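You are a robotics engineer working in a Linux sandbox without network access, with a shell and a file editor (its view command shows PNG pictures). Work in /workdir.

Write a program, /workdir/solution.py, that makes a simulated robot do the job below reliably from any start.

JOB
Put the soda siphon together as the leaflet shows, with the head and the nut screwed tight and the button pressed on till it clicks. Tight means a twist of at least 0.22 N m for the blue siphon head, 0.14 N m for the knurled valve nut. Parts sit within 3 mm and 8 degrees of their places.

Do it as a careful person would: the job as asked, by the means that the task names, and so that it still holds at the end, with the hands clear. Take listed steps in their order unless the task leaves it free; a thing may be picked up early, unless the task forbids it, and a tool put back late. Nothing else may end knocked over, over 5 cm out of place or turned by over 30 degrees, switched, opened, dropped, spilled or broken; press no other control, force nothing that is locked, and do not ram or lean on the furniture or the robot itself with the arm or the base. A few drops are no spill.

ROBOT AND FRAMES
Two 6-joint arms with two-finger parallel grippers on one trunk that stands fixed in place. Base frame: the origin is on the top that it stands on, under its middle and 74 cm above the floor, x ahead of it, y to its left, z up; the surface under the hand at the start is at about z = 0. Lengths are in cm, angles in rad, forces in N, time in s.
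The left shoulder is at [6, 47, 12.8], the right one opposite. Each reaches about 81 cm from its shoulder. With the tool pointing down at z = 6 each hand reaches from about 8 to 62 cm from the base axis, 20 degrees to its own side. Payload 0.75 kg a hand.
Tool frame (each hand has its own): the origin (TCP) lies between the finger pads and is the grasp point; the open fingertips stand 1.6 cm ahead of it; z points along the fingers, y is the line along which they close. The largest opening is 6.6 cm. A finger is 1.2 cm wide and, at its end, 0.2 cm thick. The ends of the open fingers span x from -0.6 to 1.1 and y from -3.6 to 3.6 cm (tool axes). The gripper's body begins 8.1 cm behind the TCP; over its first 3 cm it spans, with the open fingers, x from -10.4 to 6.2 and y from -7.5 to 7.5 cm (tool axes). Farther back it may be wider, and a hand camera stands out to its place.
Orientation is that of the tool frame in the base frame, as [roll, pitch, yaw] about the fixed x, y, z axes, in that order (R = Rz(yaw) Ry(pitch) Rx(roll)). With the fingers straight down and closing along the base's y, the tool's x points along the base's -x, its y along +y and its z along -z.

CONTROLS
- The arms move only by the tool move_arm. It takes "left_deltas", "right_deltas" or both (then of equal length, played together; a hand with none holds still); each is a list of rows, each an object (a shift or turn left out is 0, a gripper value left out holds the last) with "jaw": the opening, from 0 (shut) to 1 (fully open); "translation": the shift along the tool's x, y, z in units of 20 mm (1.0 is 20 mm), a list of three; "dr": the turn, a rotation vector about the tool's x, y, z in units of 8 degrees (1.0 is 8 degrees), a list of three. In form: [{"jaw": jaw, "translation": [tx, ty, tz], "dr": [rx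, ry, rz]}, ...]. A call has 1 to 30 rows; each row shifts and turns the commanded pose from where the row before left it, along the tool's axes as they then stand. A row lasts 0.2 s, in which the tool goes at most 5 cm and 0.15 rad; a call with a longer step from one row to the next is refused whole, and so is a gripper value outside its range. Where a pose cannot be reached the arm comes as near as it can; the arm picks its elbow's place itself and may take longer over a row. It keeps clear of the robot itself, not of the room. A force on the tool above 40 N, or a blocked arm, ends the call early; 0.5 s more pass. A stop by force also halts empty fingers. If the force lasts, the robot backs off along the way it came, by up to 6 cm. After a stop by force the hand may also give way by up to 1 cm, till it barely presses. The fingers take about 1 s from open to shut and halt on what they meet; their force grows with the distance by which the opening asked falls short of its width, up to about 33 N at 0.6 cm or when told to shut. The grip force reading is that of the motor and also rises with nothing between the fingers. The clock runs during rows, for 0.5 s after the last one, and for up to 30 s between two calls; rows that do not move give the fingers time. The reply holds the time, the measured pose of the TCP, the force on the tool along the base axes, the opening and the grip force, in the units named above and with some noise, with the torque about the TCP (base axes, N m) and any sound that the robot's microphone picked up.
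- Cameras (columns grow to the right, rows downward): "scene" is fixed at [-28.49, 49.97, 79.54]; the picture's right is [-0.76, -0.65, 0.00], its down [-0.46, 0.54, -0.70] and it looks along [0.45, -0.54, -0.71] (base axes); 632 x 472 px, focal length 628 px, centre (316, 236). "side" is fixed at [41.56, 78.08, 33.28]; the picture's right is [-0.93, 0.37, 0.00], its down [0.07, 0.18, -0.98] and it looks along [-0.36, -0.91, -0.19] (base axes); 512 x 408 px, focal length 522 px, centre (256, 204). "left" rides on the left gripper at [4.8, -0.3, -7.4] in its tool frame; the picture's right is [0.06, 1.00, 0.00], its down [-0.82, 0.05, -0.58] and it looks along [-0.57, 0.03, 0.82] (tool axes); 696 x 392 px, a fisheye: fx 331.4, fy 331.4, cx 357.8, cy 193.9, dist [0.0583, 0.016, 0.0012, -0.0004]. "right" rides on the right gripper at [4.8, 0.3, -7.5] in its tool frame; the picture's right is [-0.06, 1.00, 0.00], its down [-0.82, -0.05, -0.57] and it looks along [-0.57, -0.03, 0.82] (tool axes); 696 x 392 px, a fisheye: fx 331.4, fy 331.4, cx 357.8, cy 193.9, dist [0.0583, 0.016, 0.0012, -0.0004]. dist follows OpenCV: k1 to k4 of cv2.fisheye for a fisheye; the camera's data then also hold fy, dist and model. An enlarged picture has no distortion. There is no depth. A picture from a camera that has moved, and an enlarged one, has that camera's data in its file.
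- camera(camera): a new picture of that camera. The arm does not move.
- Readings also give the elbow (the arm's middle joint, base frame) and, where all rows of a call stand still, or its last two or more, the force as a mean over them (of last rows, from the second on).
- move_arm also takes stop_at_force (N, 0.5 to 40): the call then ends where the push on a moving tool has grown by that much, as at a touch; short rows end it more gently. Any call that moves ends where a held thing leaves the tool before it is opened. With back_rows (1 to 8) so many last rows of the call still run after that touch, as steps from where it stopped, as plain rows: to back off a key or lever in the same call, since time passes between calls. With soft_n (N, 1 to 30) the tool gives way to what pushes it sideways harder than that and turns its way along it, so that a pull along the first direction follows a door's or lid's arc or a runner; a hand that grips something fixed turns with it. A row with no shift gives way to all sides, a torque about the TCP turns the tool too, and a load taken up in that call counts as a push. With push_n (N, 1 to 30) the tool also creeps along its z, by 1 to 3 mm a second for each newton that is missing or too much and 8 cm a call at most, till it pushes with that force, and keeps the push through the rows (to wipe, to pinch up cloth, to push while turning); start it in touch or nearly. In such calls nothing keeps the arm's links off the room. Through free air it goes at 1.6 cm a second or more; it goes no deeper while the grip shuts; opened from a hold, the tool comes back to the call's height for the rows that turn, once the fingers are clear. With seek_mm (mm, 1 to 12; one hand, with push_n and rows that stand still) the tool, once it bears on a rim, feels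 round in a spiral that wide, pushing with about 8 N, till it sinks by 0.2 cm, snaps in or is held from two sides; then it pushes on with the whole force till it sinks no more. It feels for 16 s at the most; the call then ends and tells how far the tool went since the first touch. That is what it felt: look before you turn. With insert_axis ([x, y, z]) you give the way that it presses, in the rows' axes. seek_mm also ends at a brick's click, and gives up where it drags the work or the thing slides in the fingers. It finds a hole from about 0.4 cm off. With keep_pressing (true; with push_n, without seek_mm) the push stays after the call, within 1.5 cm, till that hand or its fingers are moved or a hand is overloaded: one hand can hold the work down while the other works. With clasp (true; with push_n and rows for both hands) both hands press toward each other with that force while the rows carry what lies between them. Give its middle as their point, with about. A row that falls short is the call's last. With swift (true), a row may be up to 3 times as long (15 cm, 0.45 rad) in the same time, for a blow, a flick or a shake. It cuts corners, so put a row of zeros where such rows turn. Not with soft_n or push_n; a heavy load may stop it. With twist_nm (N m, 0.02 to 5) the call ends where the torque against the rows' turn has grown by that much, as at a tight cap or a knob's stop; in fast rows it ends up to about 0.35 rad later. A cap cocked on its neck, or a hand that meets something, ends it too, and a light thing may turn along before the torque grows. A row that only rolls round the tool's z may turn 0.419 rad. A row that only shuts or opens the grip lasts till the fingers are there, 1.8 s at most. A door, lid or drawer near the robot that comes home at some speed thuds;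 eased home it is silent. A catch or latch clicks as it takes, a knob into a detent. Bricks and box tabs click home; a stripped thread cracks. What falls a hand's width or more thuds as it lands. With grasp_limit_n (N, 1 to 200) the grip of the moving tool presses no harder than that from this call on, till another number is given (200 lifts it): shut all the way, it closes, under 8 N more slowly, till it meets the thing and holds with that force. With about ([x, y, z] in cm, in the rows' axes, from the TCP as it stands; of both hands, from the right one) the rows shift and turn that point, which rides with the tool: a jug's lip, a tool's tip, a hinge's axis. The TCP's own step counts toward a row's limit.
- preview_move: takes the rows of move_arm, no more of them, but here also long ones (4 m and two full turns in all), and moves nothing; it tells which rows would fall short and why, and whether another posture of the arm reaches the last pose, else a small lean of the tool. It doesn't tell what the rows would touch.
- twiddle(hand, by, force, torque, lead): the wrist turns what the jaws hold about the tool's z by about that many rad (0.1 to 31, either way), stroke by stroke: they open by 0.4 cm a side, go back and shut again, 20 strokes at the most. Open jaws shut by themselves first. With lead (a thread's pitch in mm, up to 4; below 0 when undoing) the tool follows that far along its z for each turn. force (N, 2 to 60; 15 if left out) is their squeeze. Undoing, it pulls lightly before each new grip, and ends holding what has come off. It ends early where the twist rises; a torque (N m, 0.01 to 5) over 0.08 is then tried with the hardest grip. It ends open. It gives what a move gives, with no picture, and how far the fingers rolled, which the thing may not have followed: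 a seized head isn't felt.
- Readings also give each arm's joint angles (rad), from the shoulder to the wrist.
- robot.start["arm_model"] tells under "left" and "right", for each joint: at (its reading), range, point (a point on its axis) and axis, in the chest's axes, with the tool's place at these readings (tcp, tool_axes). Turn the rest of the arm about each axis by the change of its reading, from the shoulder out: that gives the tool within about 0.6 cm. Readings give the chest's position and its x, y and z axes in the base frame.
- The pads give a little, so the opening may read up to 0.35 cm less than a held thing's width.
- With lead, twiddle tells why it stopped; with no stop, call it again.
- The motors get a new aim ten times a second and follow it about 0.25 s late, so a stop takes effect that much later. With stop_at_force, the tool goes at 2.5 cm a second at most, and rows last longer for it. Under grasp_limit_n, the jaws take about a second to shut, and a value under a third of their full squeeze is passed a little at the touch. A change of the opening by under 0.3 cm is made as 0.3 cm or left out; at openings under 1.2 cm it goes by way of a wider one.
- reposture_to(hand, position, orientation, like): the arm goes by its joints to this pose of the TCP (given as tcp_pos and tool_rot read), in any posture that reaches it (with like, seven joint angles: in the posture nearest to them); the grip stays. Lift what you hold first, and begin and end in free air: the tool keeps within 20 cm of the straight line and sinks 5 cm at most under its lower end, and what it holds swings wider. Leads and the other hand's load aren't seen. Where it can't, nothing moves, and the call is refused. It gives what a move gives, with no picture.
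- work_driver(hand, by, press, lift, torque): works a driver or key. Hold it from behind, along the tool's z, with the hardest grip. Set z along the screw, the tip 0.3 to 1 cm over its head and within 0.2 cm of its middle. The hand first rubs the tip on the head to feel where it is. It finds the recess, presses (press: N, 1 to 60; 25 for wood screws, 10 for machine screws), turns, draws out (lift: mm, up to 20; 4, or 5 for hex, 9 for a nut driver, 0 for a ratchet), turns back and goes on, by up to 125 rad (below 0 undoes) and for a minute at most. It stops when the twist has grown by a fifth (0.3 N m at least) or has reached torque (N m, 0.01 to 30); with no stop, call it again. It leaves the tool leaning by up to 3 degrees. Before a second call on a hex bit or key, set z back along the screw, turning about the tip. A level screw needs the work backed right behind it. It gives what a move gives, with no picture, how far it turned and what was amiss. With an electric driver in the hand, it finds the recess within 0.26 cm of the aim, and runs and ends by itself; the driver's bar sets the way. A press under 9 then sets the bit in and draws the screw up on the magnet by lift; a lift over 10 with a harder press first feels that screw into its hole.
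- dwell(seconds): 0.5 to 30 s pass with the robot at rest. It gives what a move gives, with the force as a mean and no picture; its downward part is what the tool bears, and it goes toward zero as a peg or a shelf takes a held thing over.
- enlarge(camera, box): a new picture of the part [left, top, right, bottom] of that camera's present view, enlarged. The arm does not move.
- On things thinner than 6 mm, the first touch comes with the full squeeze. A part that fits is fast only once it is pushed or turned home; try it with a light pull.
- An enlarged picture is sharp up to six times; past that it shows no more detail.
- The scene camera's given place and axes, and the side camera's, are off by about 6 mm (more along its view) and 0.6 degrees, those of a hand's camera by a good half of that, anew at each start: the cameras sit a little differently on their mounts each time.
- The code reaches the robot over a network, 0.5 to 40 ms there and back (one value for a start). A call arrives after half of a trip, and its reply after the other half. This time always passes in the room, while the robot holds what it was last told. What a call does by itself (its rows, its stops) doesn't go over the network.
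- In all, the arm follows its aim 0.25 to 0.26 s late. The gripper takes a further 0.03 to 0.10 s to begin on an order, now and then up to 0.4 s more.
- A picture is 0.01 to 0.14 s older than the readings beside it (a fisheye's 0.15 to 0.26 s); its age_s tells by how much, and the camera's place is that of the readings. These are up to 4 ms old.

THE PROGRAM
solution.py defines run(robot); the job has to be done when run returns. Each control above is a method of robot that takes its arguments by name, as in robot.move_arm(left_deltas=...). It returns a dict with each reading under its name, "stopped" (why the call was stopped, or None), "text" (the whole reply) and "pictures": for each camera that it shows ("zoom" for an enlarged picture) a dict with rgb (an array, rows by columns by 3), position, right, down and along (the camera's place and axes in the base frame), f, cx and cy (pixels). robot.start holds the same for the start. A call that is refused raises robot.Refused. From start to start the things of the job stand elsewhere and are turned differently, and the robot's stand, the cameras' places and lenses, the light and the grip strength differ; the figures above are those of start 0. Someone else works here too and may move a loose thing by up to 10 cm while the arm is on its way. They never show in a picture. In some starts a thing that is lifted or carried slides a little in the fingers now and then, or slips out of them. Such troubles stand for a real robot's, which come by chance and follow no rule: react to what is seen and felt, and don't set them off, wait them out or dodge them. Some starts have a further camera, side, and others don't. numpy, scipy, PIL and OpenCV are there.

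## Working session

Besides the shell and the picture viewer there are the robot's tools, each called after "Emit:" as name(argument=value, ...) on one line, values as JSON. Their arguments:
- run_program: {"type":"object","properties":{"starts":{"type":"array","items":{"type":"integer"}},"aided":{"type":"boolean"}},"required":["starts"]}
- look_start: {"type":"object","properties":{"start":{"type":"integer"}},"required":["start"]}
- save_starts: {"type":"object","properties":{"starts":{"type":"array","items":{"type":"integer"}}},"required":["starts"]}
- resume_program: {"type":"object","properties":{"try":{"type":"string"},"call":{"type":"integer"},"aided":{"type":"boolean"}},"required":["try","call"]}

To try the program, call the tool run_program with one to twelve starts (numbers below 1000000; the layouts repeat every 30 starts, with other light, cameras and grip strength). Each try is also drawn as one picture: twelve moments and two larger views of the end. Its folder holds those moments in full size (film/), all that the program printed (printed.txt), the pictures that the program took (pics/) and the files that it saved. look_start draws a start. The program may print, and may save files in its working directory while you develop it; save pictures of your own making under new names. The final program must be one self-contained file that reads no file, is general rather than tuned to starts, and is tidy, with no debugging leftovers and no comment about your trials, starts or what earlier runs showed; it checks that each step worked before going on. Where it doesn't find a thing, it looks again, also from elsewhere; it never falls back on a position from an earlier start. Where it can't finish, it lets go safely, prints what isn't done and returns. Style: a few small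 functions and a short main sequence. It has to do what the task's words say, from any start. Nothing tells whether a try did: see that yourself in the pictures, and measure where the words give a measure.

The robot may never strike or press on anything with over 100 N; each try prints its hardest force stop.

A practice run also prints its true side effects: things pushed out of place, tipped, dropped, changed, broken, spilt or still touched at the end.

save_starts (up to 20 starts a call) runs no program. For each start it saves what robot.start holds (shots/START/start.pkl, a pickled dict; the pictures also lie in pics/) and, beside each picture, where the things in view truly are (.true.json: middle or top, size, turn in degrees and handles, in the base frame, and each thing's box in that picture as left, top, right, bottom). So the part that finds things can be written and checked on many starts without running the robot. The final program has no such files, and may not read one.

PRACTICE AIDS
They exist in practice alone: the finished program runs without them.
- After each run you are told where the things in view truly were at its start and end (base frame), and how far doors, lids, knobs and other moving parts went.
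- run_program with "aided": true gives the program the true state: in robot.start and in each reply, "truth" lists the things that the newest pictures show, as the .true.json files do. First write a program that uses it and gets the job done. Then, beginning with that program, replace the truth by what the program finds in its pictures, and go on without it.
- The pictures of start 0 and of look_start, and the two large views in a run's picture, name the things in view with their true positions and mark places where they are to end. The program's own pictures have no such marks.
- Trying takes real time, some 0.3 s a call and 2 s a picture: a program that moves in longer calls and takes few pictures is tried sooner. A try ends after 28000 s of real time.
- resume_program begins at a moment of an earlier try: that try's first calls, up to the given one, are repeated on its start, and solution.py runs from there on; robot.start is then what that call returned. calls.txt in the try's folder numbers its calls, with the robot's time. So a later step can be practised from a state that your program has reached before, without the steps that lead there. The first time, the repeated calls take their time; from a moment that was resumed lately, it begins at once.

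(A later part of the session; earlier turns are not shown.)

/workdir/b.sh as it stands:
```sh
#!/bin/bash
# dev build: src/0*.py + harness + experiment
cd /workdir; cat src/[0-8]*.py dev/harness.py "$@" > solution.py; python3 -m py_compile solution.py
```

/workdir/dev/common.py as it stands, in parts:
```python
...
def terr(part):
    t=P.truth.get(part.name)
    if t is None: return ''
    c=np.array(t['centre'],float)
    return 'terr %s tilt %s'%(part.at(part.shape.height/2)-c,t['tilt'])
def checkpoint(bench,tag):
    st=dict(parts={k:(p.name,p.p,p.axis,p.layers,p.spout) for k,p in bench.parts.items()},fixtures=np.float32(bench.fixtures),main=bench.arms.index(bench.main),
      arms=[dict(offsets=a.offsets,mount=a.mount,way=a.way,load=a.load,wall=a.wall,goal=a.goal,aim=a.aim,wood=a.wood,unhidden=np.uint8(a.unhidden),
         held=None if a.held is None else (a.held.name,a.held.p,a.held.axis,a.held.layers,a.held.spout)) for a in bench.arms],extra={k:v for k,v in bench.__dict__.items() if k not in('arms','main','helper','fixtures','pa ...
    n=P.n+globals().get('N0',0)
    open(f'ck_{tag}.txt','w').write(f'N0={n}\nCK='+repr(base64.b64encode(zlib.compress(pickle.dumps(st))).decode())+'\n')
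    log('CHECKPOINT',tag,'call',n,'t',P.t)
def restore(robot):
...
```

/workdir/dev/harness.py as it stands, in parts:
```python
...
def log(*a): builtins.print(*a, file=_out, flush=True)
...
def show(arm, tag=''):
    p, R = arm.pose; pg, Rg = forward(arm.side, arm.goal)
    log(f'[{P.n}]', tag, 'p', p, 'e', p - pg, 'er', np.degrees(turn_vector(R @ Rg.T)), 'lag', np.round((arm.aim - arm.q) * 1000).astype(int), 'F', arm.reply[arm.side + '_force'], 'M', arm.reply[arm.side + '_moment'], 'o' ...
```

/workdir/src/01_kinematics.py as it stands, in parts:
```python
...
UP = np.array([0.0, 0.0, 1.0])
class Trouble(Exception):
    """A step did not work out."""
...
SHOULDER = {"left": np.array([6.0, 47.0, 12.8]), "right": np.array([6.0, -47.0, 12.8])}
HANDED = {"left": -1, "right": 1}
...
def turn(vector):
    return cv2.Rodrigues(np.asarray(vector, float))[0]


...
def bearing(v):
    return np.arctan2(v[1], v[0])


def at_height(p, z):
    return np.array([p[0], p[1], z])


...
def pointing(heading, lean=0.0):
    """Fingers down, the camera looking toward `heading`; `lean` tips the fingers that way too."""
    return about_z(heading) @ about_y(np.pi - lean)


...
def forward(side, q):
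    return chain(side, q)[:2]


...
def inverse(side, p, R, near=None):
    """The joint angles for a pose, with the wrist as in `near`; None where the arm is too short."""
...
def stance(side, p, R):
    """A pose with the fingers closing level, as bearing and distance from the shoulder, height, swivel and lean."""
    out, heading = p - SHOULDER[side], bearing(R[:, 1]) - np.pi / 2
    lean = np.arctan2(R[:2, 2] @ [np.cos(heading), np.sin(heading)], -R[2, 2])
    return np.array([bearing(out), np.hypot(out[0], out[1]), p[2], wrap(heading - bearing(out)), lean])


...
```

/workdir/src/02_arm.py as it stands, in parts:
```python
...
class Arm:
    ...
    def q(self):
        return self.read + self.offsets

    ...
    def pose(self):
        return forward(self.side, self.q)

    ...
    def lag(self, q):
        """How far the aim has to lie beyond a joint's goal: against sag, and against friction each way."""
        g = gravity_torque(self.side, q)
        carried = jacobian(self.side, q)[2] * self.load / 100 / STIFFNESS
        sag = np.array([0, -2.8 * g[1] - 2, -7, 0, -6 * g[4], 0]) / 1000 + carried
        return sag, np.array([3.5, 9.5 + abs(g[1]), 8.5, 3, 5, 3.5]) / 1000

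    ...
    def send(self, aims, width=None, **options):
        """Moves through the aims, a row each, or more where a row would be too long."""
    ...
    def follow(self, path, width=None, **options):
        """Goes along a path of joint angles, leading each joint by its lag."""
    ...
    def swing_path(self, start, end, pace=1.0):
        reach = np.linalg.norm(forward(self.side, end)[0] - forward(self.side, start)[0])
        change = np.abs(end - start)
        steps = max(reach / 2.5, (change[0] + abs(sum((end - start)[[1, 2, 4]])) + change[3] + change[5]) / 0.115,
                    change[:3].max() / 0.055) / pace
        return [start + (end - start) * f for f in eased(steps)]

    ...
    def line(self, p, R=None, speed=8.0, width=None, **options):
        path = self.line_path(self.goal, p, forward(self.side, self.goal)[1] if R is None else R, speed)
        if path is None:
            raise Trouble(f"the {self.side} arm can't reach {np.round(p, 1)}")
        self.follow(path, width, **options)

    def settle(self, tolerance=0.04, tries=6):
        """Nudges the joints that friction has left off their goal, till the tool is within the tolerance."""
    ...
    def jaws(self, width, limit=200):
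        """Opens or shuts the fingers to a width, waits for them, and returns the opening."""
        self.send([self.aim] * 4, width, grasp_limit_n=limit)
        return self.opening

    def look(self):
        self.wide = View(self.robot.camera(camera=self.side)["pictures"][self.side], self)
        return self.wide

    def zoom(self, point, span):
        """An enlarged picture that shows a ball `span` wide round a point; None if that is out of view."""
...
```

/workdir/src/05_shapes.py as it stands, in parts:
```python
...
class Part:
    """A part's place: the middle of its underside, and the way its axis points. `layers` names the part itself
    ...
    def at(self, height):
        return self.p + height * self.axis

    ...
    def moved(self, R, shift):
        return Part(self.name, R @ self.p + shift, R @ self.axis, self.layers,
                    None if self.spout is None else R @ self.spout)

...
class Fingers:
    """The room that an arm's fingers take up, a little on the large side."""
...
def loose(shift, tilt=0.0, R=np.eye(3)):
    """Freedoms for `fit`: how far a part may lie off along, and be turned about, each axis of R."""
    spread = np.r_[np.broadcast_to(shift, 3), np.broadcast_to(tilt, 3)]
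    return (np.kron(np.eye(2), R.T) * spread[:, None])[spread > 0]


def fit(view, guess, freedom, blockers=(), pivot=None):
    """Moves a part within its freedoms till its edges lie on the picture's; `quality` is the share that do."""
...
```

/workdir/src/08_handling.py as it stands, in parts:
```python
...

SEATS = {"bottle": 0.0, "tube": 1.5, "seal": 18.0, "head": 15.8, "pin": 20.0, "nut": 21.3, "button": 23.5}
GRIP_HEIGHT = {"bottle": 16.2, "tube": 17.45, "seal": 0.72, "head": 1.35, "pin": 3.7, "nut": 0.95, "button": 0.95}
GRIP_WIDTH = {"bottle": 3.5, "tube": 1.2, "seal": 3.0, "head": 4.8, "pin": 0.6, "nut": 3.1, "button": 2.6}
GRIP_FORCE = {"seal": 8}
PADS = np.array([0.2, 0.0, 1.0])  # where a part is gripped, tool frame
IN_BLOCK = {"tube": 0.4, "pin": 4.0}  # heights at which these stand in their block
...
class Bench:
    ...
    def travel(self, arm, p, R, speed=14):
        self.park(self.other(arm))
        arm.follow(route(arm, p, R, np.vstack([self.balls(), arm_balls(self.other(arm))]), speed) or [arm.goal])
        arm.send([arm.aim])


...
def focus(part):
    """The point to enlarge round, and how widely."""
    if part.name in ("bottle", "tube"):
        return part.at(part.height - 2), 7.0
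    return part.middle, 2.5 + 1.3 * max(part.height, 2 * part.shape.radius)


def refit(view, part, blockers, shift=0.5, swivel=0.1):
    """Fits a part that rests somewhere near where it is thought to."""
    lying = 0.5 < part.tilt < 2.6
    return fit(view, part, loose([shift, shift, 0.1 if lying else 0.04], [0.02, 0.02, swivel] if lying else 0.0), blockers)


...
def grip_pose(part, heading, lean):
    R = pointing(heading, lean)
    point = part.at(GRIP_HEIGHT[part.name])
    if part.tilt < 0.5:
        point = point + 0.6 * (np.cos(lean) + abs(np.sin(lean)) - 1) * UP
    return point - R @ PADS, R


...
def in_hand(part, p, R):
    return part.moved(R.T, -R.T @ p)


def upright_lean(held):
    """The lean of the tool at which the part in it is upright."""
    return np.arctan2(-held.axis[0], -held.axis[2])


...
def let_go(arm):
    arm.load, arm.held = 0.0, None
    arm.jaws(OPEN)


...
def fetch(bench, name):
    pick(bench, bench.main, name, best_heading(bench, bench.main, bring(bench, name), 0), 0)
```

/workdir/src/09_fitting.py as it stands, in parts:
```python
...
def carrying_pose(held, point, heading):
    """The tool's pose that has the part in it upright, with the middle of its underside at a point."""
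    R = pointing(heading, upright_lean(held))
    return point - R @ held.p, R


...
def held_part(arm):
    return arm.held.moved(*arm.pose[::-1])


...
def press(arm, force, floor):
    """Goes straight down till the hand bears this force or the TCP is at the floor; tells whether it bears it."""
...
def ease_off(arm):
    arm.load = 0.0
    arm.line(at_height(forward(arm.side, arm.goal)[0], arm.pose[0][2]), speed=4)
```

View /workdir/v/a.jpg

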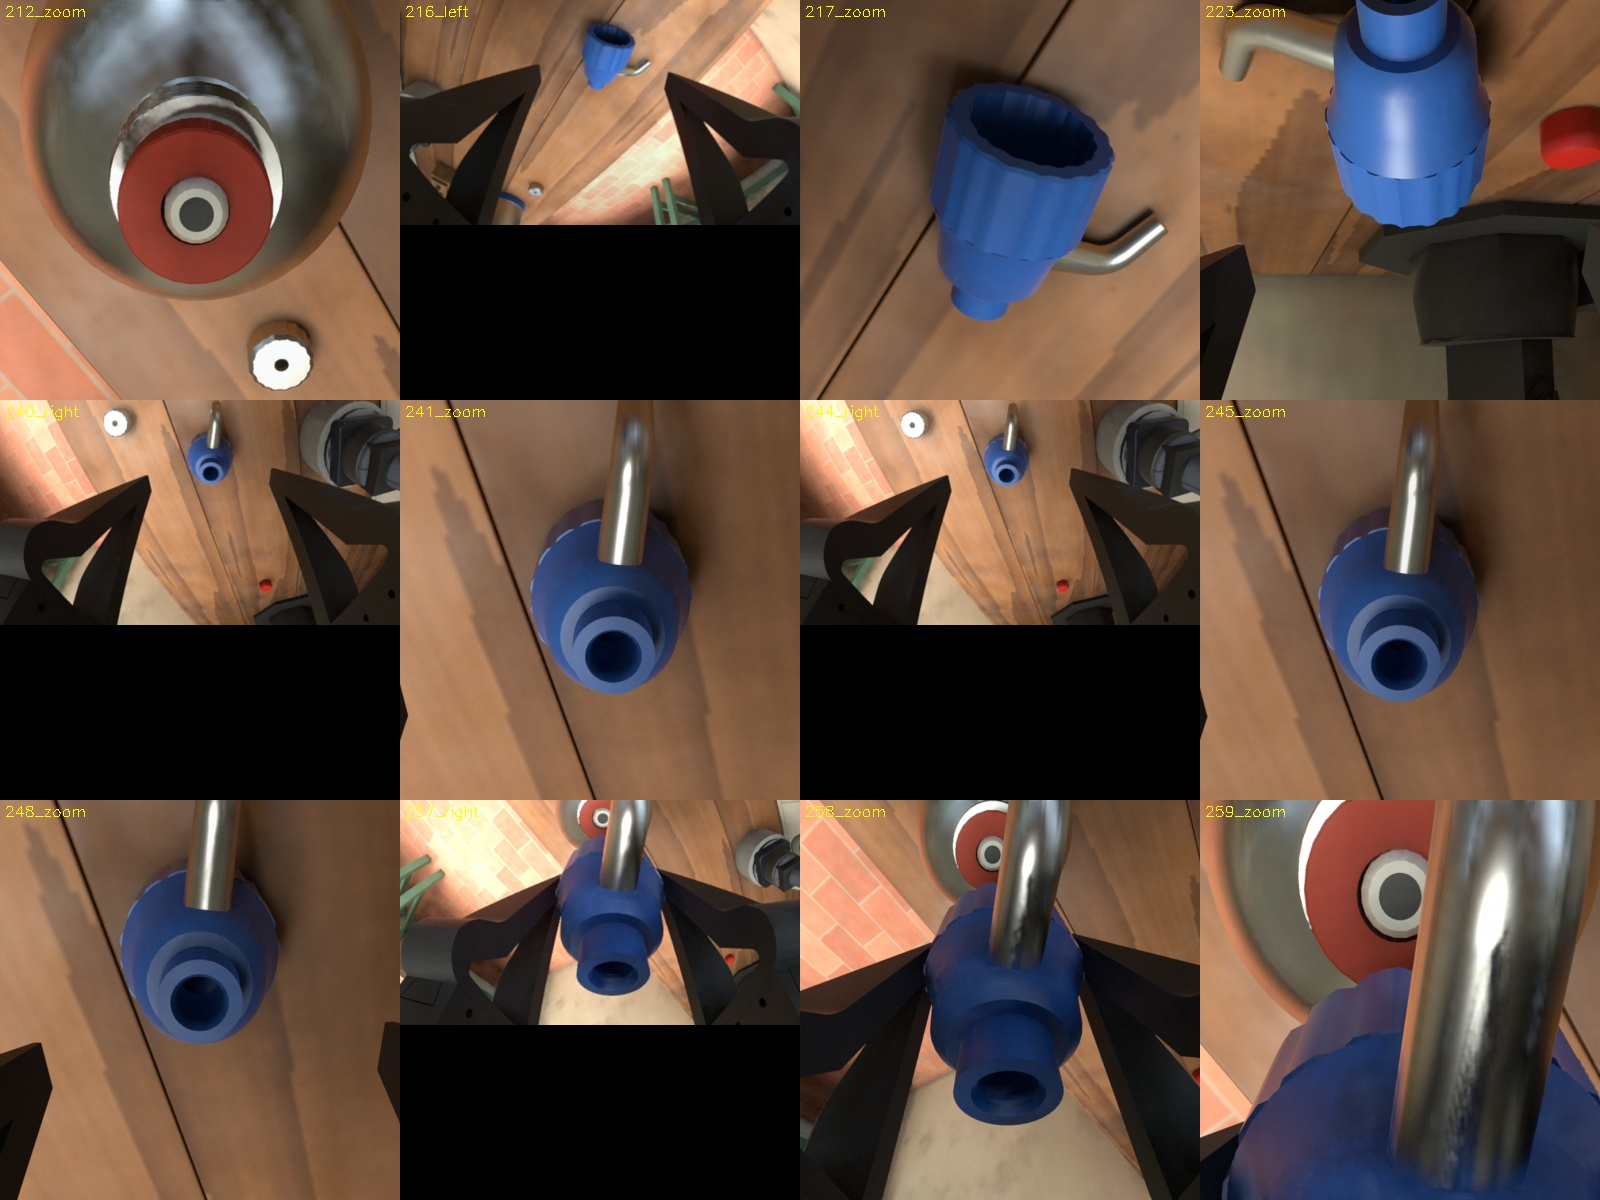

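```bash
cd /workdir && cat > dev/e23.py <<'E'
def st(arm,tag):
    log('[%d] %s z %.2f goalz %.2f head %.2f lag5 %d Fz %.1f Mz %.2f e %s o %.2f'%(P.n,tag,held_part(arm).p[2],arm.held.moved(*forward(arm.side,arm.goal)[::-1]).p[2],stance(arm.side,*arm.pose)[3],(arm.aim-arm.q)[5]*1000,arm.reply[arm.side+'_force'][2],arm.reply[arm.side+'_moment'][2],(arm.pose[0]-forward(arm.side,arm.goal)[0])[:2],arm.opening))
def tr(arm,stack):
    arm.zoom(stack.top,12); log({k:(P.truth[k]['yaw'],P.truth[k]['tilt'],P.truth[k]['foot_top_z'],P.truth[k]['centre']) for k in ('head','bottle')})
def experiment(robot):
    b=restore(robot); arm=b.main
    stack=b.parts['bottle']; h0=bearing(stack.p-SHOULDER[arm.side])
    for s in (0,1.3,2.6): arm.line(*carrying_pose(arm.held,stack.top+0.8*UP,h0+s),speed=4)
    arm.settle(.06,4); st(arm,'above'); h=h0+2.6
    for z in (18.5,17.8,17.2): arm.line(*carrying_pose(arm.held,stack.at(z),h),speed=4); st(arm,'down')
    press(arm,15,15); st(arm,'pressed'); tr(arm,stack); checkpoint(b,'headon')
    for k in range(13):
        h-=0.4
        arm.line(*carrying_pose(arm.held,stack.at(held_part(arm).p[2]-0.55),h),speed=4); st(arm,'turn')
        if k%4==0: tr(arm,stack)
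    checkpoint(b,'stroke1')
E
./b.sh dev/common.py runs/016_start48/ck_headsight.txt dev/e23.py
```

```text
(no output)
```

Emit:
resume_program(try="runs/016_start48", call=220, aided=true)

```text
start 48: the program ran to its end; ended at 397 s after 31 calls; force stops 0; side effects: sif head is still touched; picture: runs/017_start48/film.png
truly, at the start (base frame, cm): steel siphon bottle middle [15.3, -34.1, 8.8], turned -105.0 degrees; dip tube middle [4.0, -27.2, 9.2], turned 90.0 degrees; red neck seal middle [10.4, 6.4, 0.5], turned -7.0 degrees; brass valve pin middle [4.0, -20.8, 6.4], turned 90.0 degrees; blue siphon head middle [22.3, 23.2, 1.6], turned 24.0 degrees; knurled valve nut middle [24.5, -8.5, 0.9], turned 59.0 degrees; red thumb button middle [12.1, 27.0, 0.8], turned -118.0 degrees
truly, at the end (base frame, cm): steel siphon bottle middle [20.8, -21.4, 8.8], turned -113.0 degrees; dip tube middle [20.8, -21.3, 10.3], turned 35.0 degrees; red neck seal middle [20.8, -21.4, 18.4], turned -24.0 degrees; brass valve pin middle [4.0, -20.8, 6.4], turned 90.0 degrees; blue siphon head middle [21.1, -19.8, 20.0], turned 76.0 degrees; knurled valve nut middle [24.5, -8.5, 0.9], turned 59.0 degrees; red thumb button middle [12.1, 27.0, 0.8], turned -118.0 degrees; leaflet middle [-16.5, -7.9, 13.3], turned 92.0 degrees
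```

```bash
cd /workdir && cat $(ls -d runs/* | tail -1)/out.txt | cut -c1-200
```

```text
[9] above z 19.86 goalz 19.85 head 2.60 lag5 3 Fz 1.6 Mz -0.03 e [-0.   -0.03] o 4.74
[10] down z 18.59 goalz 18.50 head 2.59 lag5 1 Fz 5.1 Mz 0.03 e [0.06 0.01] o 4.74
[11] down z 18.09 goalz 17.80 head 2.60 lag5 1 Fz 5.1 Mz -0.05 e [-0.09  0.09] o 4.74
[12] down z 17.58 goalz 17.20 head 2.59 lag5 4 Fz 9.0 Mz 0.00 e [-0.05  0.05] o 4.74
[13] press p [ 20.61 -21.49  19.7 ] e [0.   0.11 0.59] er [ 0.31 -0.21 -0.02] lag [ -6   5  18   3 -18   1] F [-0.1, 1.7, 18.1] M [-0.61, 0.24, -0.01] o 4.74 29.0
[13] pressed z 17.52 goalz 16.93 head 2.59 lag5 1 Fz 18.1 Mz -0.01 e [0.   0.11] o 4.74
{'head': (18.0, 1, [17.4, 24.1], [22.2, -20.9, 20.8]), 'bottle': (-101.0, 0, [0.0, 17.5], [20.7, -21.7, 8.8])}
CHECKPOINT headon call 234 t 371.0
[15] turn z 17.20 goalz 16.98 head 2.20 lag5 4 Fz -6.6 Mz 0.02 e [0.14 0.08] o 4.70
{'head': (-5.0, 2, [17.1, 23.8], [22.4, -21.5, 20.4]), 'bottle': (-103.0, 0, [0.0, 17.5], [20.7, -21.6, 8.8])}
[17] turn z 16.96 goalz 16.65 head 1.80 lag5 6 Fz 12.6 Mz 0.09 e [-0.14  0.14] o 4.66
[18] turn z 16.95 goalz 16.41 head 1.39 lag5 5 Fz 14.3 Mz 0.08 e [-0.05  0.14] o 4.66
[19] turn z 16.92 goalz 16.40 head 1.00 lag5 8 Fz 2.4 Mz 0.05 e [-0.11  0.17] o 4.66
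[20] turn z 16.90 goalz 16.38 head 0.61 lag5 13 Fz 16.7 Mz 0.11 e [-0.11  0.22] o 4.66
{'head': (-100.0, 0, [16.8, 23.4], [20.3, -23.0, 20.1]), 'bottle': (-109.0, 0, [0.0, 17.5], [20.6, -21.3, 8.8])}
[22] turn z 16.88 goalz 16.36 head 0.21 lag5 13 Fz 15.8 Mz 0.11 e [-0.09  0.21] o 4.66
[23] turn z 16.87 goalz 16.34 head -0.19 lag5 7 Fz 12.2 Mz 0.06 e [-0.05  0.28] o 4.66
[24] turn z 16.90 goalz 16.33 head -0.59 lag5 12 Fz 4.5 Mz 0.07 e [0.07 0.22] o 4.66
[25] turn z 16.89 goalz 16.35 head -0.98 lag5 5 Fz 7.1 Mz 0.07 e [0.16 0.19] o 4.66
{'head': (168.0, 1, [16.8, 23.5], [19.2, -21.2, 20.1]), 'bottle': (-113.0, 1, [0.0, 17.7], [20.9, -21.4, 8.8])}
[27] turn z 16.88 goalz 16.34 head -1.38 lag5 7 Fz 8.4 Mz 0.08 e [0.2  0.12] o 4.66
[28] turn z 16.84 goalz 16.34 head -1.78 lag5 7 Fz 6.8 Mz 0.05 e [0.1  0.21] o 4.66
[29] turn z 16.83 goalz 16.30 head -2.19 lag5 9 Fz 3.6 Mz 0.07 e [0.12 0.23] o 4.66
[30] turn z 16.79 goalz 16.29 head -2.59 lag5 10 Fz 13.9 Mz 0.07 e [0.21 0.21] o 4.66
{'head': (76.0, 1, [16.7, 23.4], [21.1, -19.8, 20.0]), 'bottle': (-113.0, 1, [0.0, 17.6], [20.8, -21.4, 8.8])}
CHECKPOINT stroke1 call 251 t 397.2
wall 83 s cpu 1 s
```

```bash
cd /workdir
sed -i 's/^PADS = np.array(\[0.2, 0.0, 1.0\])/PADS = np.array([0.0, 0.0, 1.0])/' src/08_handling.py && cat > dev/e24.py <<'E'
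def st(arm,tag):
    log('[%d] %s z %.2f j5 %.2f lag5 %d Fz %.1f Mz %.2f e %s o %.2f'%(P.n,tag,held_part(arm).p[2],arm.q[5],(arm.aim-arm.q)[5]*1000,arm.reply[arm.side+'_force'][2],arm.reply[arm.side+'_moment'][2],(arm.pose[0]-forward(arm.side,arm.goal)[0])[:2],arm.opening),(1000*(arm.aim-arm.q)).round())
def tr(arm,stack):
    arm.zoom(stack.top,12); log({k:(P.truth[k]['yaw'],P.truth[k]['tilt'],P.truth[k]['foot_top_z'],P.truth[k]['centre']) for k in ('head','bottle')})
def experiment(robot):
    b=restore(robot); arm=b.main
    stack=b.parts['bottle']; h0=bearing(stack.p-SHOULDER[arm.side])
    for stroke in range(5):
        ease_off(arm); part=held_part(arm); let_go(arm)
        arm.line(arm.pose[0]+5*UP)
        hs=[h for h in h0+np.arange(2.7,0,-0.1) if abs(pointing(h)[:,1]@part.spout)<0.45]
        part.axis=UP
        p,R=grip_pose(part,hs[0],0); b.travel(arm,p+5*UP,R)
        stack.layers['head']=part.p[2]; stack.spout=part.spout
        seen=refit(arm.zoom(stack.top-2*UP,9),stack,[Fingers(arm)]); log('seen',seen.p,seen.quality,terr(seen))
        del stack.layers['head']
        part.p=at_height(seen.p,part.p[2]); p,R=grip_pose(part,hs[0],0)
        arm.line(p,R,speed=4); arm.settle(.08,3); arm.held=in_hand(part,*arm.pose); arm.jaws(0); st(arm,'grip')
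        press(arm,18,10); st(arm,'pressed')
        s=HANDED[arm.side]
        while s*arm.aim[5]<2.6:
            d=np.array([0,0,0,0,0,s*0.28]); arm.goal=arm.goal+d; arm.send([arm.aim+d]); st(arm,'roll')
            if s*(arm.aim-arm.q)[5]>0.045: tr(arm,stack); checkpoint(b,'tight'); return
        tr(arm,stack)
E
./b.sh dev/common.py runs/017_start48/ck_stroke1.txt dev/e24.py
```

```text
(no output)
```

Emit:
resume_program(try="runs/017_start48", call=251, aided=true)

```text
start 48: the program ran to its end; ended at 572 s after 141 calls; force stops 0; side effects: sif head is still touched; picture: runs/018_start48/film.png
truly, at the start (base frame, cm): steel siphon bottle middle [15.3, -34.1, 8.8], turned -105.0 degrees; dip tube middle [4.0, -27.2, 9.2], turned 90.0 degrees; red neck seal middle [10.4, 6.4, 0.5], turned -7.0 degrees; brass valve pin middle [4.0, -20.8, 6.4], turned 90.0 degrees; blue siphon head middle [22.3, 23.2, 1.6], turned 24.0 degrees; knurled valve nut middle [24.5, -8.5, 0.9], turned 59.0 degrees; red thumb button middle [12.1, 27.0, 0.8], turned -118.0 degrees
truly, at the end (base frame, cm): steel siphon bottle middle [19.7, -20.6, 8.8], turned -15.0 degrees; red neck seal middle [19.7, -20.6, 18.3], turned 72.0 degrees; brass valve pin middle [4.0, -20.8, 6.4], turned 90.0 degrees; blue siphon head middle [20.3, -18.9, 19.3], turned 69.0 degrees; knurled valve nut middle [24.5, -8.5, 0.9], turned 59.0 degrees; red thumb button middle [12.1, 27.0, 0.8], turned -118.0 degrees; leaflet middle [-16.5, -7.9, 13.3], turned 92.0 degrees
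```

```bash
cd /workdir && cat $(ls -d runs/* | tail -1)/out.txt | cut -c1-170
```

```text
seen [ 20.56 -21.76   0.03] 0.6332784116028441 terr [ 0.06 -0.06 -0.02] tilt 0
[14] grip z 16.78 j5 -0.79 lag5 0 Fz -0.9 Mz 0.03 e [-0.14 -0.07] o 4.81 [  0. -23.   6.   4.  -9.  -1.]
[15] press p [ 20.58 -21.78  19.29] e [ 0.02 -0.02  0.67] er [ 0.34 -0.23 -0.23] lag [ -3   9  16   3 -21  -7] F [1.9, 4.2, 20.9] M [-0.64, 0.33, -0.04] o 4.81 29.4
[15] pressed z 16.68 j5 -0.79 lag5 -7 Fz 20.9 Mz -0.04 e [ 0.02 -0.02] o 4.81 [ -3.   9.  16.   3. -21.  -7.]
[16] roll z 16.67 j5 -0.52 lag5 7 Fz 21.3 Mz 0.02 e [ 0.04 -0.02] o 4.81 [ -1.   9.  15.   2. -19.   8.]
[17] roll z 16.65 j5 -0.25 lag5 17 Fz 19.0 Mz 0.07 e [ 0.06 -0.02] o 4.81 [  1.   9.  15.  -0. -18.  17.]
[18] roll z 16.63 j5 0.03 lag5 11 Fz 21.0 Mz 0.07 e [ 0.07 -0.02] o 4.81 [ -1.   9.  14.   3. -17.  11.]
[19] roll z 16.60 j5 0.31 lag5 10 Fz 13.5 Mz 0.07 e [ 0.09 -0.03] o 4.81 [  1.  10.  13.   1. -15.  10.]
[20] roll z 16.59 j5 0.59 lag5 11 Fz 13.1 Mz 0.08 e [ 0.1  -0.04] o 4.81 [  0.   9.  13.   3. -16.  11.]
[21] roll z 16.57 j5 0.87 lag5 12 Fz 13.5 Mz 0.05 e [ 0.1  -0.05] o 4.81 [  1.   8.  13.   2. -17.  13.]
[22] roll z 16.56 j5 1.15 lag5 15 Fz 14.3 Mz 0.09 e [ 0.1  -0.06] o 4.81 [  1.   9.  12.   3. -16.  16.]
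[23] roll z 16.54 j5 1.43 lag5 11 Fz 14.5 Mz 0.06 e [ 0.09 -0.07] o 4.81 [  1.   9.  11.   2. -16.  11.]
[24] roll z 16.53 j5 1.70 lag5 18 Fz 10.1 Mz 0.10 e [ 0.09 -0.07] o 4.81 [  1.   8.  11.   3. -16.  18.]
[25] roll z 16.52 j5 1.99 lag5 10 Fz 9.5 Mz 0.04 e [ 0.09 -0.07] o 4.81 [  1.   7.  12.   2. -17.  11.]
[26] roll z 16.51 j5 2.27 lag5 14 Fz 9.5 Mz 0.07 e [ 0.09 -0.07] o 4.81 [  1.   7.  12.   3. -17.  14.]
[27] roll z 16.49 j5 2.55 lag5 12 Fz 10.8 Mz 0.08 e [ 0.08 -0.06] o 4.81 [ -1.   7.  12.   4. -16.  12.]
[28] roll z 16.47 j5 2.83 lag5 10 Fz 11.8 Mz 0.06 e [0.07 0.01] o 4.81 [ -1.   6.  11.   2. -14.  11.]
{'head': (-132.0, 0, [16.5, 23.1], [19.2, -23.0, 19.8]), 'bottle': (-115.0, 0, [0.0, 17.5], [20.3, -21.7, 8.8])}
seen [ 20.43 -21.81   0.13] 0.654001344216399 terr [ 0.33 -0.01  0.08] tilt 0
[41] grip z 16.55 j5 -2.68 lag5 -8 Fz -0.1 Mz 0.01 e [-0.08 -0.02] o 4.66 [ -5. -25.   7.   3.  -7.  -9.]
[42] press p [ 20.37 -21.83  19.15] e [-0.06 -0.02  0.76] er [ 0.24 -0.17 -0.24] lag [ -5  10  19   4 -25  -9] F [1.0, 1.6, 24.5] M [-0.71, 0.2, -0.02] o 4.66 29.9
[42] pressed z 16.53 j5 -2.68 lag5 -9 Fz 24.5 Mz -0.02 e [-0.06 -0.02] o 4.66 [ -5.  10.  19.   4. -25.  -9.]
[43] roll z 16.51 j5 -2.42 lag5 9 Fz 19.8 Mz 0.11 e [-0.05  0.02] o 4.66 [ -4.  11.  17.   2. -22.  10.]
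[44] roll z 16.50 j5 -2.14 lag5 9 Fz 20.5 Mz 0.08 e [-0.05  0.07] o 4.66 [ -6.  10.  18.   3. -20.   9.]
[45] roll z 16.48 j5 -1.86 lag5 6 Fz 25.2 Mz 0.06 e [-0.04  0.09] o 4.66 [ -3.  11.  16.  -1. -17.   6.]
[46] roll z 16.46 j5 -1.58 lag5 6 Fz 19.0 Mz 0.10 e [-0.04  0.1 ] o 4.66 [ -4.  10.  16.  -0. -16.   6.]
[47] roll z 16.45 j5 -1.30 lag5 8 Fz 12.4 Mz 0.08 e [-0.03  0.11] o 4.66 [ -3.  11.  15.  -2. -14.   8.]
[48] roll z 16.44 j5 -1.02 lag5 11 Fz 12.0 Mz 0.05 e [-0.02  0.12] o 4.66 [ -3.  10.  16.  -2. -15.  11.]
[49] roll z 16.43 j5 -0.75 lag5 13 Fz 13.2 Mz 0.12 e [0.   0.12] o 4.66 [ -4.  10.  15.   0. -14.  14.]
[50] roll z 16.40 j5 -0.47 lag5 11 Fz 12.5 Mz 0.10 e [0.01 0.13] o 4.66 [ -3.   9.  15.  -0. -14.  11.]
[51] roll z 16.37 j5 -0.19 lag5 13 Fz 17.7 Mz 0.08 e [0.04 0.12] o 4.66 [ -3.   8.  15.   2. -13.  14.]
[52] roll z 16.35 j5 0.09 lag5 12 Fz 13.1 Mz 0.09 e [0.06 0.11] o 4.66 [ -2.   8.  14.   1. -12.  12.]
[53] roll z 16.34 j5 0.37 lag5 13 Fz 10.6 Mz 0.10 e [0.08 0.1 ] o 4.66 [ -2.   7.  15.   2. -13.  13.]
[54] roll z 16.32 j5 0.66 lag5 11 Fz 13.8 Mz 0.09 e [0.09 0.09] o 4.66 [ -1.   7.  14.   1. -12.  11.]
[55] roll z 16.32 j5 0.94 lag5 9 Fz 15.6 Mz 0.11 e [0.09 0.08] o 4.66 [ -0.   7.  14.   0. -13.   9.]
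[56] roll z 16.31 j5 1.22 lag5 10 Fz 16.7 Mz 0.08 e [0.08 0.07] o 4.66 [ -0.   7.  14.   0. -13.  10.]
[57] roll z 16.29 j5 1.50 lag5 10 Fz 16.9 Mz 0.10 e [0.08 0.07] o 4.66 [ -3.   8.  13.   4. -11.  10.]
[58] roll z 16.28 j5 1.77 lag5 11 Fz 10.0 Mz 0.09 e [0.08 0.06] o 4.66 [ -1.   6.  14.   1. -14.  12.]
[59] roll z 16.27 j5 2.06 lag5 10 Fz 10.3 Mz 0.06 e [0.09 0.06] o 4.66 [ -0.   6.  13.   1. -13.  11.]
[60] roll z 16.25 j5 2.33 lag5 14 Fz 11.0 Mz 0.08 e [0.09 0.06] o 4.66 [ -1.   6.  13.   2. -13.  14.]
[61] roll z 16.24 j5 2.62 lag5 8 Fz 11.6 Mz 0.10 e [0.08 0.07] o 4.66 [ -3.   6.  13.   4. -12.   9.]
{'head': (-76.0, 0, [16.3, 22.9], [20.7, -23.4, 19.6]), 'bottle': (-116.0, 0, [0.0, 17.5], [20.2, -21.7, 8.8])}
seen [ 20.15 -22.     0.09] 0.6280230210212197 terr [ 0.15 -0.1   0.04] tilt 0
[74] grip z 16.32 j5 -1.29 lag5 3 Fz 0.0 Mz -0.04 e [0.22 0.11] o 4.81 [ -2. -31.  11.   0.  -7.   3.]
[75] press p [ 20.27 -21.87  19.  ] e [0.12 0.13 0.88] er [ 0.57 -0.37 -0.29] lag [  5   8  25  -2 -23  -1] F [2.2, -0.5, 27.8] M [-0.6, 0.49, 0.0] o 4.81 29.6
[75] pressed z 16.28 j5 -1.28 lag5 0 Fz 27.8 Mz 0.00 e [0.12 0.13] o 4.81 [  5.   8.  25.  -2. -23.  -1.]
[76] roll z 16.27 j5 -1.00 lag5 1 Fz 21.3 Mz 0.04 e [0.12 0.16] o 4.81 [ -2.   9.  23.   6. -19.   1.]
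[77] roll z 16.24 j5 -0.73 lag5 4 Fz 16.8 Mz 0.05 e [0.11 0.14] o 4.81 [ -2.  10.  21.   6. -18.   4.]
[78] roll z 16.22 j5 -0.45 lag5 5 Fz 15.0 Mz 0.06 e [0.07 0.16] o 4.81 [ -2.  10.  20.   4. -17.   6.]
[79] roll z 16.19 j5 -0.17 lag5 5 Fz 17.0 Mz 0.05 e [0.07 0.17] o 4.81 [ -4.   9.  20.   6. -17.   6.]
[80] roll z 16.14 j5 0.12 lag5 1 Fz 24.0 Mz 0.07 e [0.07 0.2 ] o 4.81 [ -3.   7.  20.   5. -16.   1.]
[81] roll z 16.12 j5 0.40 lag5 0 Fz 14.0 Mz 0.07 e [0.08 0.21] o 4.81 [ -4.   8.  19.   6. -14.   1.]
[82] roll z 16.10 j5 0.68 lag5 3 Fz 21.0 Mz 0.05 e [0.08 0.2 ] o 4.81 [ -4.   7.  19.   7. -14.   3.]
[83] roll z 16.07 j5 0.96 lag5 0 Fz 20.5 Mz 0.04 e [0.07 0.18] o 4.81 [ -5.   9.  16.   8. -12.   1.]
[84] roll z 16.05 j5 1.24 lag5 2 Fz 20.5 Mz 0.08 e [0.07 0.17] o 4.81 [ -5.   8.  16.   9. -12.   3.]
[85] roll z 16.03 j5 1.51 lag5 4 Fz 16.8 Mz 0.01 e [0.06 0.16] o 4.81 [ -4.   8.  16.   7. -12.   5.]
[86] roll z 16.02 j5 1.79 lag5 6 Fz 17.1 Mz 0.05 e [0.05 0.13] o 4.81 [ -4.   8.  16.   8. -14.   7.]
[87] roll z 16.01 j5 2.08 lag5 1 Fz 17.2 Mz 0.07 e [0.04 0.12] o 4.81 [ -5.   8.  15.   9. -13.   2.]
[88] roll z 15.99 j5 2.36 lag5 2 Fz 17.0 Mz 0.08 e [0.04 0.13] o 4.81 [ -5.   8.  14.   8. -12.   3.]
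[89] roll z 15.98 j5 2.63 lag5 8 Fz 16.1 Mz 0.06 e [0.04 0.13] o 4.81 [ -4.   7.  14.   6. -13.   9.]
{'head': (60.0, 0, [16.1, 22.7], [20.8, -20.3, 19.4]), 'bottle': (-117.0, 0, [0.0, 17.5], [19.9, -21.8, 8.8])}
seen [ 19.99 -21.76   0.1 ] 0.667711432295015 terr [0.09 0.04 0.05] tilt 0
[102] grip z 16.03 j5 -0.47 lag5 -7 Fz 0.2 Mz -0.04 e [-0.04  0.15] o 4.81 [ -4. -31.  10.   2.  -3.  -7.]
[103] press p [ 20.15 -21.56  18.68] e [0.16 0.2  0.84] er [ 0.67 -0.47 -0.28] lag [ -3   7  24   5 -20  -8] F [0.0, -1.3, 20.8] M [-0.42, 0.44, 0.0] o 4.81 29.6
[103] pressed z 15.93 j5 -0.47 lag5 -8 Fz 20.8 Mz 0.00 e [0.16 0.2 ] o 4.81 [ -3.   7.  24.   5. -20.  -8.]
[104] roll z 15.91 j5 -0.20 lag5 3 Fz 20.7 Mz 0.09 e [0.24 0.17] o 4.81 [ -2.   7.  23.   8. -18.   3.]
[105] roll z 15.91 j5 0.08 lag5 4 Fz 19.6 Mz 0.04 e [0.31 0.14] o 4.81 [ -0.   6.  24.   9. -18.   5.]
[106] roll z 15.88 j5 0.34 lag5 15 Fz 18.1 Mz 0.13 e [0.36 0.11] o 4.81 [  1.   6.  23.   9. -17.  16.]
[107] roll z 15.85 j5 0.63 lag5 7 Fz 21.3 Mz 0.08 e [0.36 0.09] o 4.81 [  1.   6.  22.  10. -17.   7.]
[108] roll z 15.83 j5 0.92 lag5 3 Fz 22.6 Mz 0.07 e [0.33 0.08] o 4.81 [  2.   6.  21.   7. -18.   4.]
[109] roll z 15.79 j5 1.17 lag5 26 Fz 20.6 Mz 0.37 e [0.2  0.12] o 4.81 [  0.   7.  19.   3. -16.  27.]
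[110] roll z 15.74 j5 1.45 lag5 28 Fz 16.9 Mz 0.36 e [0.1  0.27] o 4.81 [ -3.   5.  19.   0. -13.  29.]
[111] roll z 15.63 j5 1.74 lag5 19 Fz 15.6 Mz 0.33 e [0.07 0.31] o 4.81 [ -5.   2.  18.   1. -11.  19.]
[112] roll z 15.54 j5 2.02 lag5 15 Fz 11.6 Mz 0.31 e [0.08 0.32] o 4.77 [-6.  0. 17.  2. -9. 16.]
[113] roll z 15.49 j5 2.30 lag5 19 Fz 11.1 Mz 0.29 e [0.08 0.32] o 4.77 [-5. -1. 17.  1. -9. 20.]
[114] roll z 15.42 j5 2.58 lag5 18 Fz 10.5 Mz 0.22 e [0.12 0.29] o 4.74 [-3. -1. 15.  0. -7. 19.]
{'head': (-108.0, 0, [16.0, 22.6], [19.3, -22.9, 19.3]), 'bottle': (167.0, 0, [0.0, 17.5], [19.8, -21.2, 8.8])}
seen [ 19.86 -21.34   0.11] 0.5198720675548152 terr [0.16 0.06 0.06] tilt 0
[127] grip z 15.64 j5 -0.57 lag5 -2 Fz 2.1 Mz 0.02 e [0.11 0.11] o 4.77 [ -4. -29.  12.  -0. -12.  -3.]
[128] press p [ 20.   -21.2   18.44] e [0.15 0.14 0.95] er [ 0.61 -0.52 -0.1 ] lag [  4   9  25   0 -24   1] F [3.2, 1.1, 26.5] M [-0.46, 0.33, -0.03] o 4.77 30.0
[128] pressed z 15.60 j5 -0.56 lag5 1 Fz 26.5 Mz -0.03 e [0.15 0.14] o 4.77 [  4.   9.  25.  -0. -24.   1.]
[129] roll z 15.42 j5 -0.31 lag5 27 Fz 21.4 Mz 0.47 e [0.11 0.34] o 4.66 [ -3.   5.  24.   4. -15.  28.]
[130] roll z 15.38 j5 -0.03 lag5 27 Fz 17.3 Mz 0.38 e [0.07 0.38] o 4.66 [ -3.   4.  23.   1. -14.  27.]
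[131] roll z 15.35 j5 0.25 lag5 28 Fz 17.6 Mz 0.39 e [0.13 0.39] o 4.66 [ -2.   2.  23.   3. -13.  29.]
[132] roll z 15.32 j5 0.53 lag5 25 Fz 12.8 Mz 0.41 e [0.09 0.39] o 4.66 [ -4.   2.  23.   4. -13.  26.]
[133] roll z 15.30 j5 0.81 lag5 24 Fz 13.6 Mz 0.41 e [0.1  0.37] o 4.66 [ -3.   1.  23.   2. -14.  25.]
[134] roll z 15.26 j5 1.09 lag5 31 Fz 13.6 Mz 0.43 e [0.09 0.35] o 4.66 [ -2.   1.  22.   0. -14.  32.]
[135] roll z 15.24 j5 1.37 lag5 28 Fz 19.9 Mz 0.50 e [0.11 0.34] o 4.66 [ -2.   1.  21.   2. -13.  29.]
[136] roll z 15.22 j5 1.66 lag5 22 Fz 10.0 Mz 0.36 e [0.06 0.36] o 4.66 [ -2.   1.  20.  -1. -12.  23.]
[137] roll z 15.22 j5 1.93 lag5 25 Fz 15.9 Mz 0.38 e [-0.02  0.38] o 4.66 [ -5.   2.  19.   0. -11.  25.]
[138] roll z 15.19 j5 2.21 lag5 29 Fz 17.1 Mz 0.37 e [-0.02  0.39] o 4.66 [ -5.   1.  19.  -1. -11.  29.]
[139] roll z 15.15 j5 2.49 lag5 29 Fz 16.5 Mz 0.40 e [0.03 0.41] o 4.66 [-4. -0. 19. -1. -9. 29.]
[140] roll z 15.13 j5 2.77 lag5 29 Fz 16.2 Mz 0.34 e [0.04 0.42] o 4.66 [-5. -1. 19.  1. -9. 30.]
{'head': (69.0, 0, [16.0, 22.6], [20.3, -18.9, 19.3]), 'bottle': (-15.0, 0, [0.0, 17.5], [19.7, -20.6, 8.8])}
wall 268 s cpu 3 s
```

```bash
cd /workdir
sed -i 's/"head": 15.8, "pin": 20.0, "nut": 21.3, "button": 23.5/"head": 16.0, "pin": 20.6, "nut": 21.45, "button": 24.0/; s/GRIP_FORCE = {"seal": 8}/GRIP_FORCE = {"seal": 4}/' src/08_handling.py
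cat > src/09_fitting.py <<'E'
# ---------------------------------------------------------------- fitting the parts onto the bottle

SIGHT_OFFSETS = {"tube": (0.0, 1.8), "head": (2.9, 3.0)}  # how far short of and above the stack a part is sighted
ENTERED = {"tube": 1.75, "seal": 18.95, "head": 17.15, "pin": 22.0, "nut": 22.3, "button": 25.0}
PITCH = {"head": 0.3, "nut": 0.2}
TWIST = {"head": 0.34, "nut": 0.24}  # as read, which includes the wrist's own friction
TIPS = np.array([0.2, 0.0, 1.6])


def carrying_pose(held, point, heading):
    """The tool's pose that has the part in it upright, with the middle of its underside at a point."""
    R = pointing(heading, upright_lean(held))
    return point - R @ held.p, R


def sighting_pose(held, stack, heading):
    short, above = SIGHT_OFFSETS.get(held.name, (2.8, 3.0))
    return carrying_pose(held, stack.top + above * UP - short * pointing(heading)[:, 0], heading)


def held_part(arm):
    return arm.held.moved(*arm.pose[::-1])


def refit_held(view, arm):
    """Measures how the part lies in the fingers."""
    p, R = arm.pose
    part = fit(view, held_part(arm), loose([0.2, 0.08, 0.12], [0.015, 0.05, 0], R), [Fingers(arm)], p + R @ PADS)
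    log("held", P.n, in_hand(part, p, R).p, in_hand(part, p, R).axis, "was", arm.held.p, arm.held.axis, round(part.quality, 2), terr(part))
    arm.held = in_hand(part, p, R)
    return part


def sight(bench, arm):
    """Measures the part in the hand and the top of the stack from one standpoint."""
    stack, part = bench.parts["bottle"], held_part(arm)
    arm.look()
    part = refit_held(arm.zoom(part.middle, 3 + part.height * 0.7 + part.shape.radius), arm)
    seen = refit(arm.zoom(*focus(stack)), stack, [Fingers(arm), part])
    log("stack", P.n, seen.p, seen.p - stack.p, round(seen.quality, 2), terr(seen))
    bench.parts["bottle"] = seen
    return seen


def press(arm, force, floor=0.0):
    """Goes straight down till the hand bears this force or the TCP is at the floor; tells whether it bears it."""
    p = forward(arm.side, arm.goal)[0]
    for _ in range(14):
        missing = force - arm.reply[arm.side + "_force"][2]
        if missing < 2 or arm.pose[0][2] < floor:
            break
        p = p - min(missing / 22, 0.5) * UP
        arm.line(p, speed=4)
        show(arm, "press")
    return missing < 2


def ease_off(arm):
    """Takes the push and the twist off the hand, where it is."""
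    arm.load, arm.goal = 0.0, arm.q
    arm.send([arm.goal + arm.lag(arm.goal)[0]])


def leave(arm, rise):
    ease_off(arm)
    let_go(arm)
    arm.line(arm.pose[0] + rise * UP)


def twist(arm, angle):
    """Turns the part in the hand clockwise about its axis, along its thread, keeping the push; returns the twist."""
    p, R = forward(arm.side, arm.goal)
    pivot, axis, path = p + R @ (arm.held.p * [1, 0, 1]), R @ arm.held.axis, [arm.goal]
    for a in np.linspace(0, angle, int(abs(angle) / 0.14) + 2)[1:]:
        T, lead = turn(-a * axis), PITCH.get(arm.held.name, 0.0) * a / (2 * np.pi)
        path.append(inverse(arm.side, pivot + T @ (p - pivot) - lead * axis, T @ R, path[-1]))
    aims = [arm.aim + q - arm.goal for q in path[1:]]
    arm.goal = path[-1]
    arm.send(aims)
    log(f"[{P.n}] twist {angle:.2f} z {held_part(arm).p[2]:.2f} j5 {arm.q[5]:.2f} Fz {arm.reply[arm.side + '_force'][2]} Mz {arm.reply[arm.side + '_moment'][2]} o {arm.opening}")
    return arm.reply[arm.side + "_moment"][2]


def mate(bench, swivel=0.0):
    """Carries the part in the main hand over the stack, and lowers it till it has gone in or on."""
    arm, stack, name = bench.main, bench.parts["bottle"], bench.main.held.name
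    heading = bearing(stack.p - SHOULDER[arm.side]) + swivel
    bench.travel(arm, *sighting_pose(arm.held, stack, heading), speed=10)
    stack = sight(bench, arm)
    arm.line(*carrying_pose(arm.held, stack.top + 0.6 * UP, heading), speed=4)
    arm.settle(0.06, 4)
    show(arm, "above")
    arm.line(*carrying_pose(arm.held, stack.at(ENTERED[name]), heading), speed=3)
    show(arm, "z %.2f" % held_part(arm).p[2])
    press(arm, 14)
    show(arm, "z %.2f" % held_part(arm).p[2])


def regrip(bench, name, level):
    """Grips the screw part on top of the stack anew, with the wrist wound back as far as it goes."""
    arm, part = bench.main, held_part(bench.main)
    stack = bench.parts["bottle"]
    leave(arm, 5.0)
    headings = bearing(stack.p - SHOULDER[arm.side]) + np.arange(2.75, 0, -0.1)
    heading = next(h for h in headings if part.spout is None or abs(pointing(h)[:, 1] @ part.spout) < 0.45)
    part = Part(name, at_height(part.p, level), spout=part.spout)
    p, R = grip_pose(part, heading, 0)
    arm.follow(arm.swing_path(arm.goal, inverse(arm.side, p + 5 * UP, R)))
    arm.send([arm.aim])
    seen = fit(arm.zoom(*focus(part)), part, loose([0.4, 0.4, 0.15]), [Fingers(arm)])
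    log("regrip", P.n, seen.p, seen.p - part.p, round(seen.quality, 2), P.truth[name]["foot_top_z"], P.truth[name]["tilt"], T("bottle"), P.truth["bottle"]["yaw"])
    stack.p = at_height(seen.p, 0)
    arm.line(*grip_pose(seen, heading, 0), speed=4)
    arm.settle(0.08, 3)
    arm.held = in_hand(seen, *arm.pose)
    arm.jaws(0)


def screw(bench):
    arm, name = bench.main, bench.main.held.name
    for _ in range(7):
        press(arm, 18)
        while HANDED[arm.side] * arm.goal[5] < 2.6:
            if twist(arm, min(0.55, 2.85 - HANDED[arm.side] * arm.goal[5])) > TWIST[name]:
                return
        regrip(bench, name, held_part(arm).p[2])
    raise Trouble(f"the {name} does not get tight")
E
cat > dev/e25.py <<'E'
def tr(arm,stack,name):
    arm.look(); arm.zoom(stack.top,7); log({k:(P.truth[k]['yaw'],P.truth[k]['tilt'],P.truth[k]['foot_top_z'],P.truth[k]['centre']) for k in (name,'bottle')})
def add(b,name):
    part=held_part(b.main); leave(b.main,5); stack=b.parts['bottle']; stack.layers[name]=SEATS[name]
    if name=='head': stack.spout=part.spout
    tr(b.main,stack,name); checkpoint(b,name+'done')
def experiment(robot):
    b=restore(robot); arm=b.main
    mate(b,2.7); screw(b); add(b,'head')
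    fetch(b,'pin'); checkpoint(b,'pin'); mate(b); add(b,'pin')
    fetch(b,'nut'); checkpoint(b,'nut')
E
./b.sh dev/common.py runs/016_start48/ck_head.txt dev/e25.py
```

```text
(no output)
```

Emit:
resume_program(try="runs/016_start48", call=215, aided=true)

```text
start 48: the program ran to its end; ended at 617 s after 183 calls; force stops 0; side effects: sif nut is still touched; picture: runs/019_start48/film.png
truly, at the start (base frame, cm): steel siphon bottle middle [15.3, -34.1, 8.8], turned -105.0 degrees; dip tube middle [4.0, -27.2, 9.2], turned 90.0 degrees; red neck seal middle [10.4, 6.4, 0.5], turned -7.0 degrees; brass valve pin middle [4.0, -20.8, 6.4], turned 90.0 degrees; blue siphon head middle [22.3, 23.2, 1.6], turned 24.0 degrees; knurled valve nut middle [24.5, -8.5, 0.9], turned 59.0 degrees; red thumb button middle [12.1, 27.0, 0.8], turned -118.0 degrees
truly, at the end (base frame, cm): steel siphon bottle middle [20.4, -21.3, 8.8], turned 71.0 degrees; dip tube middle [20.4, -21.2, 10.3], turned -141.0 degrees; red neck seal middle [20.4, -21.2, 18.3], turned 159.0 degrees; brass valve pin middle [20.3, -21.3, 22.5], turned 52.0 degrees; blue siphon head middle [18.6, -21.7, 19.3], turned -168.0 degrees; knurled valve nut middle [24.1, -7.4, 3.4], turned 94.0 degrees; red thumb button middle [12.1, 27.0, 0.8], turned -118.0 degrees; leaflet middle [-16.5, -7.9, 13.3], turned 92.0 degrees
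```

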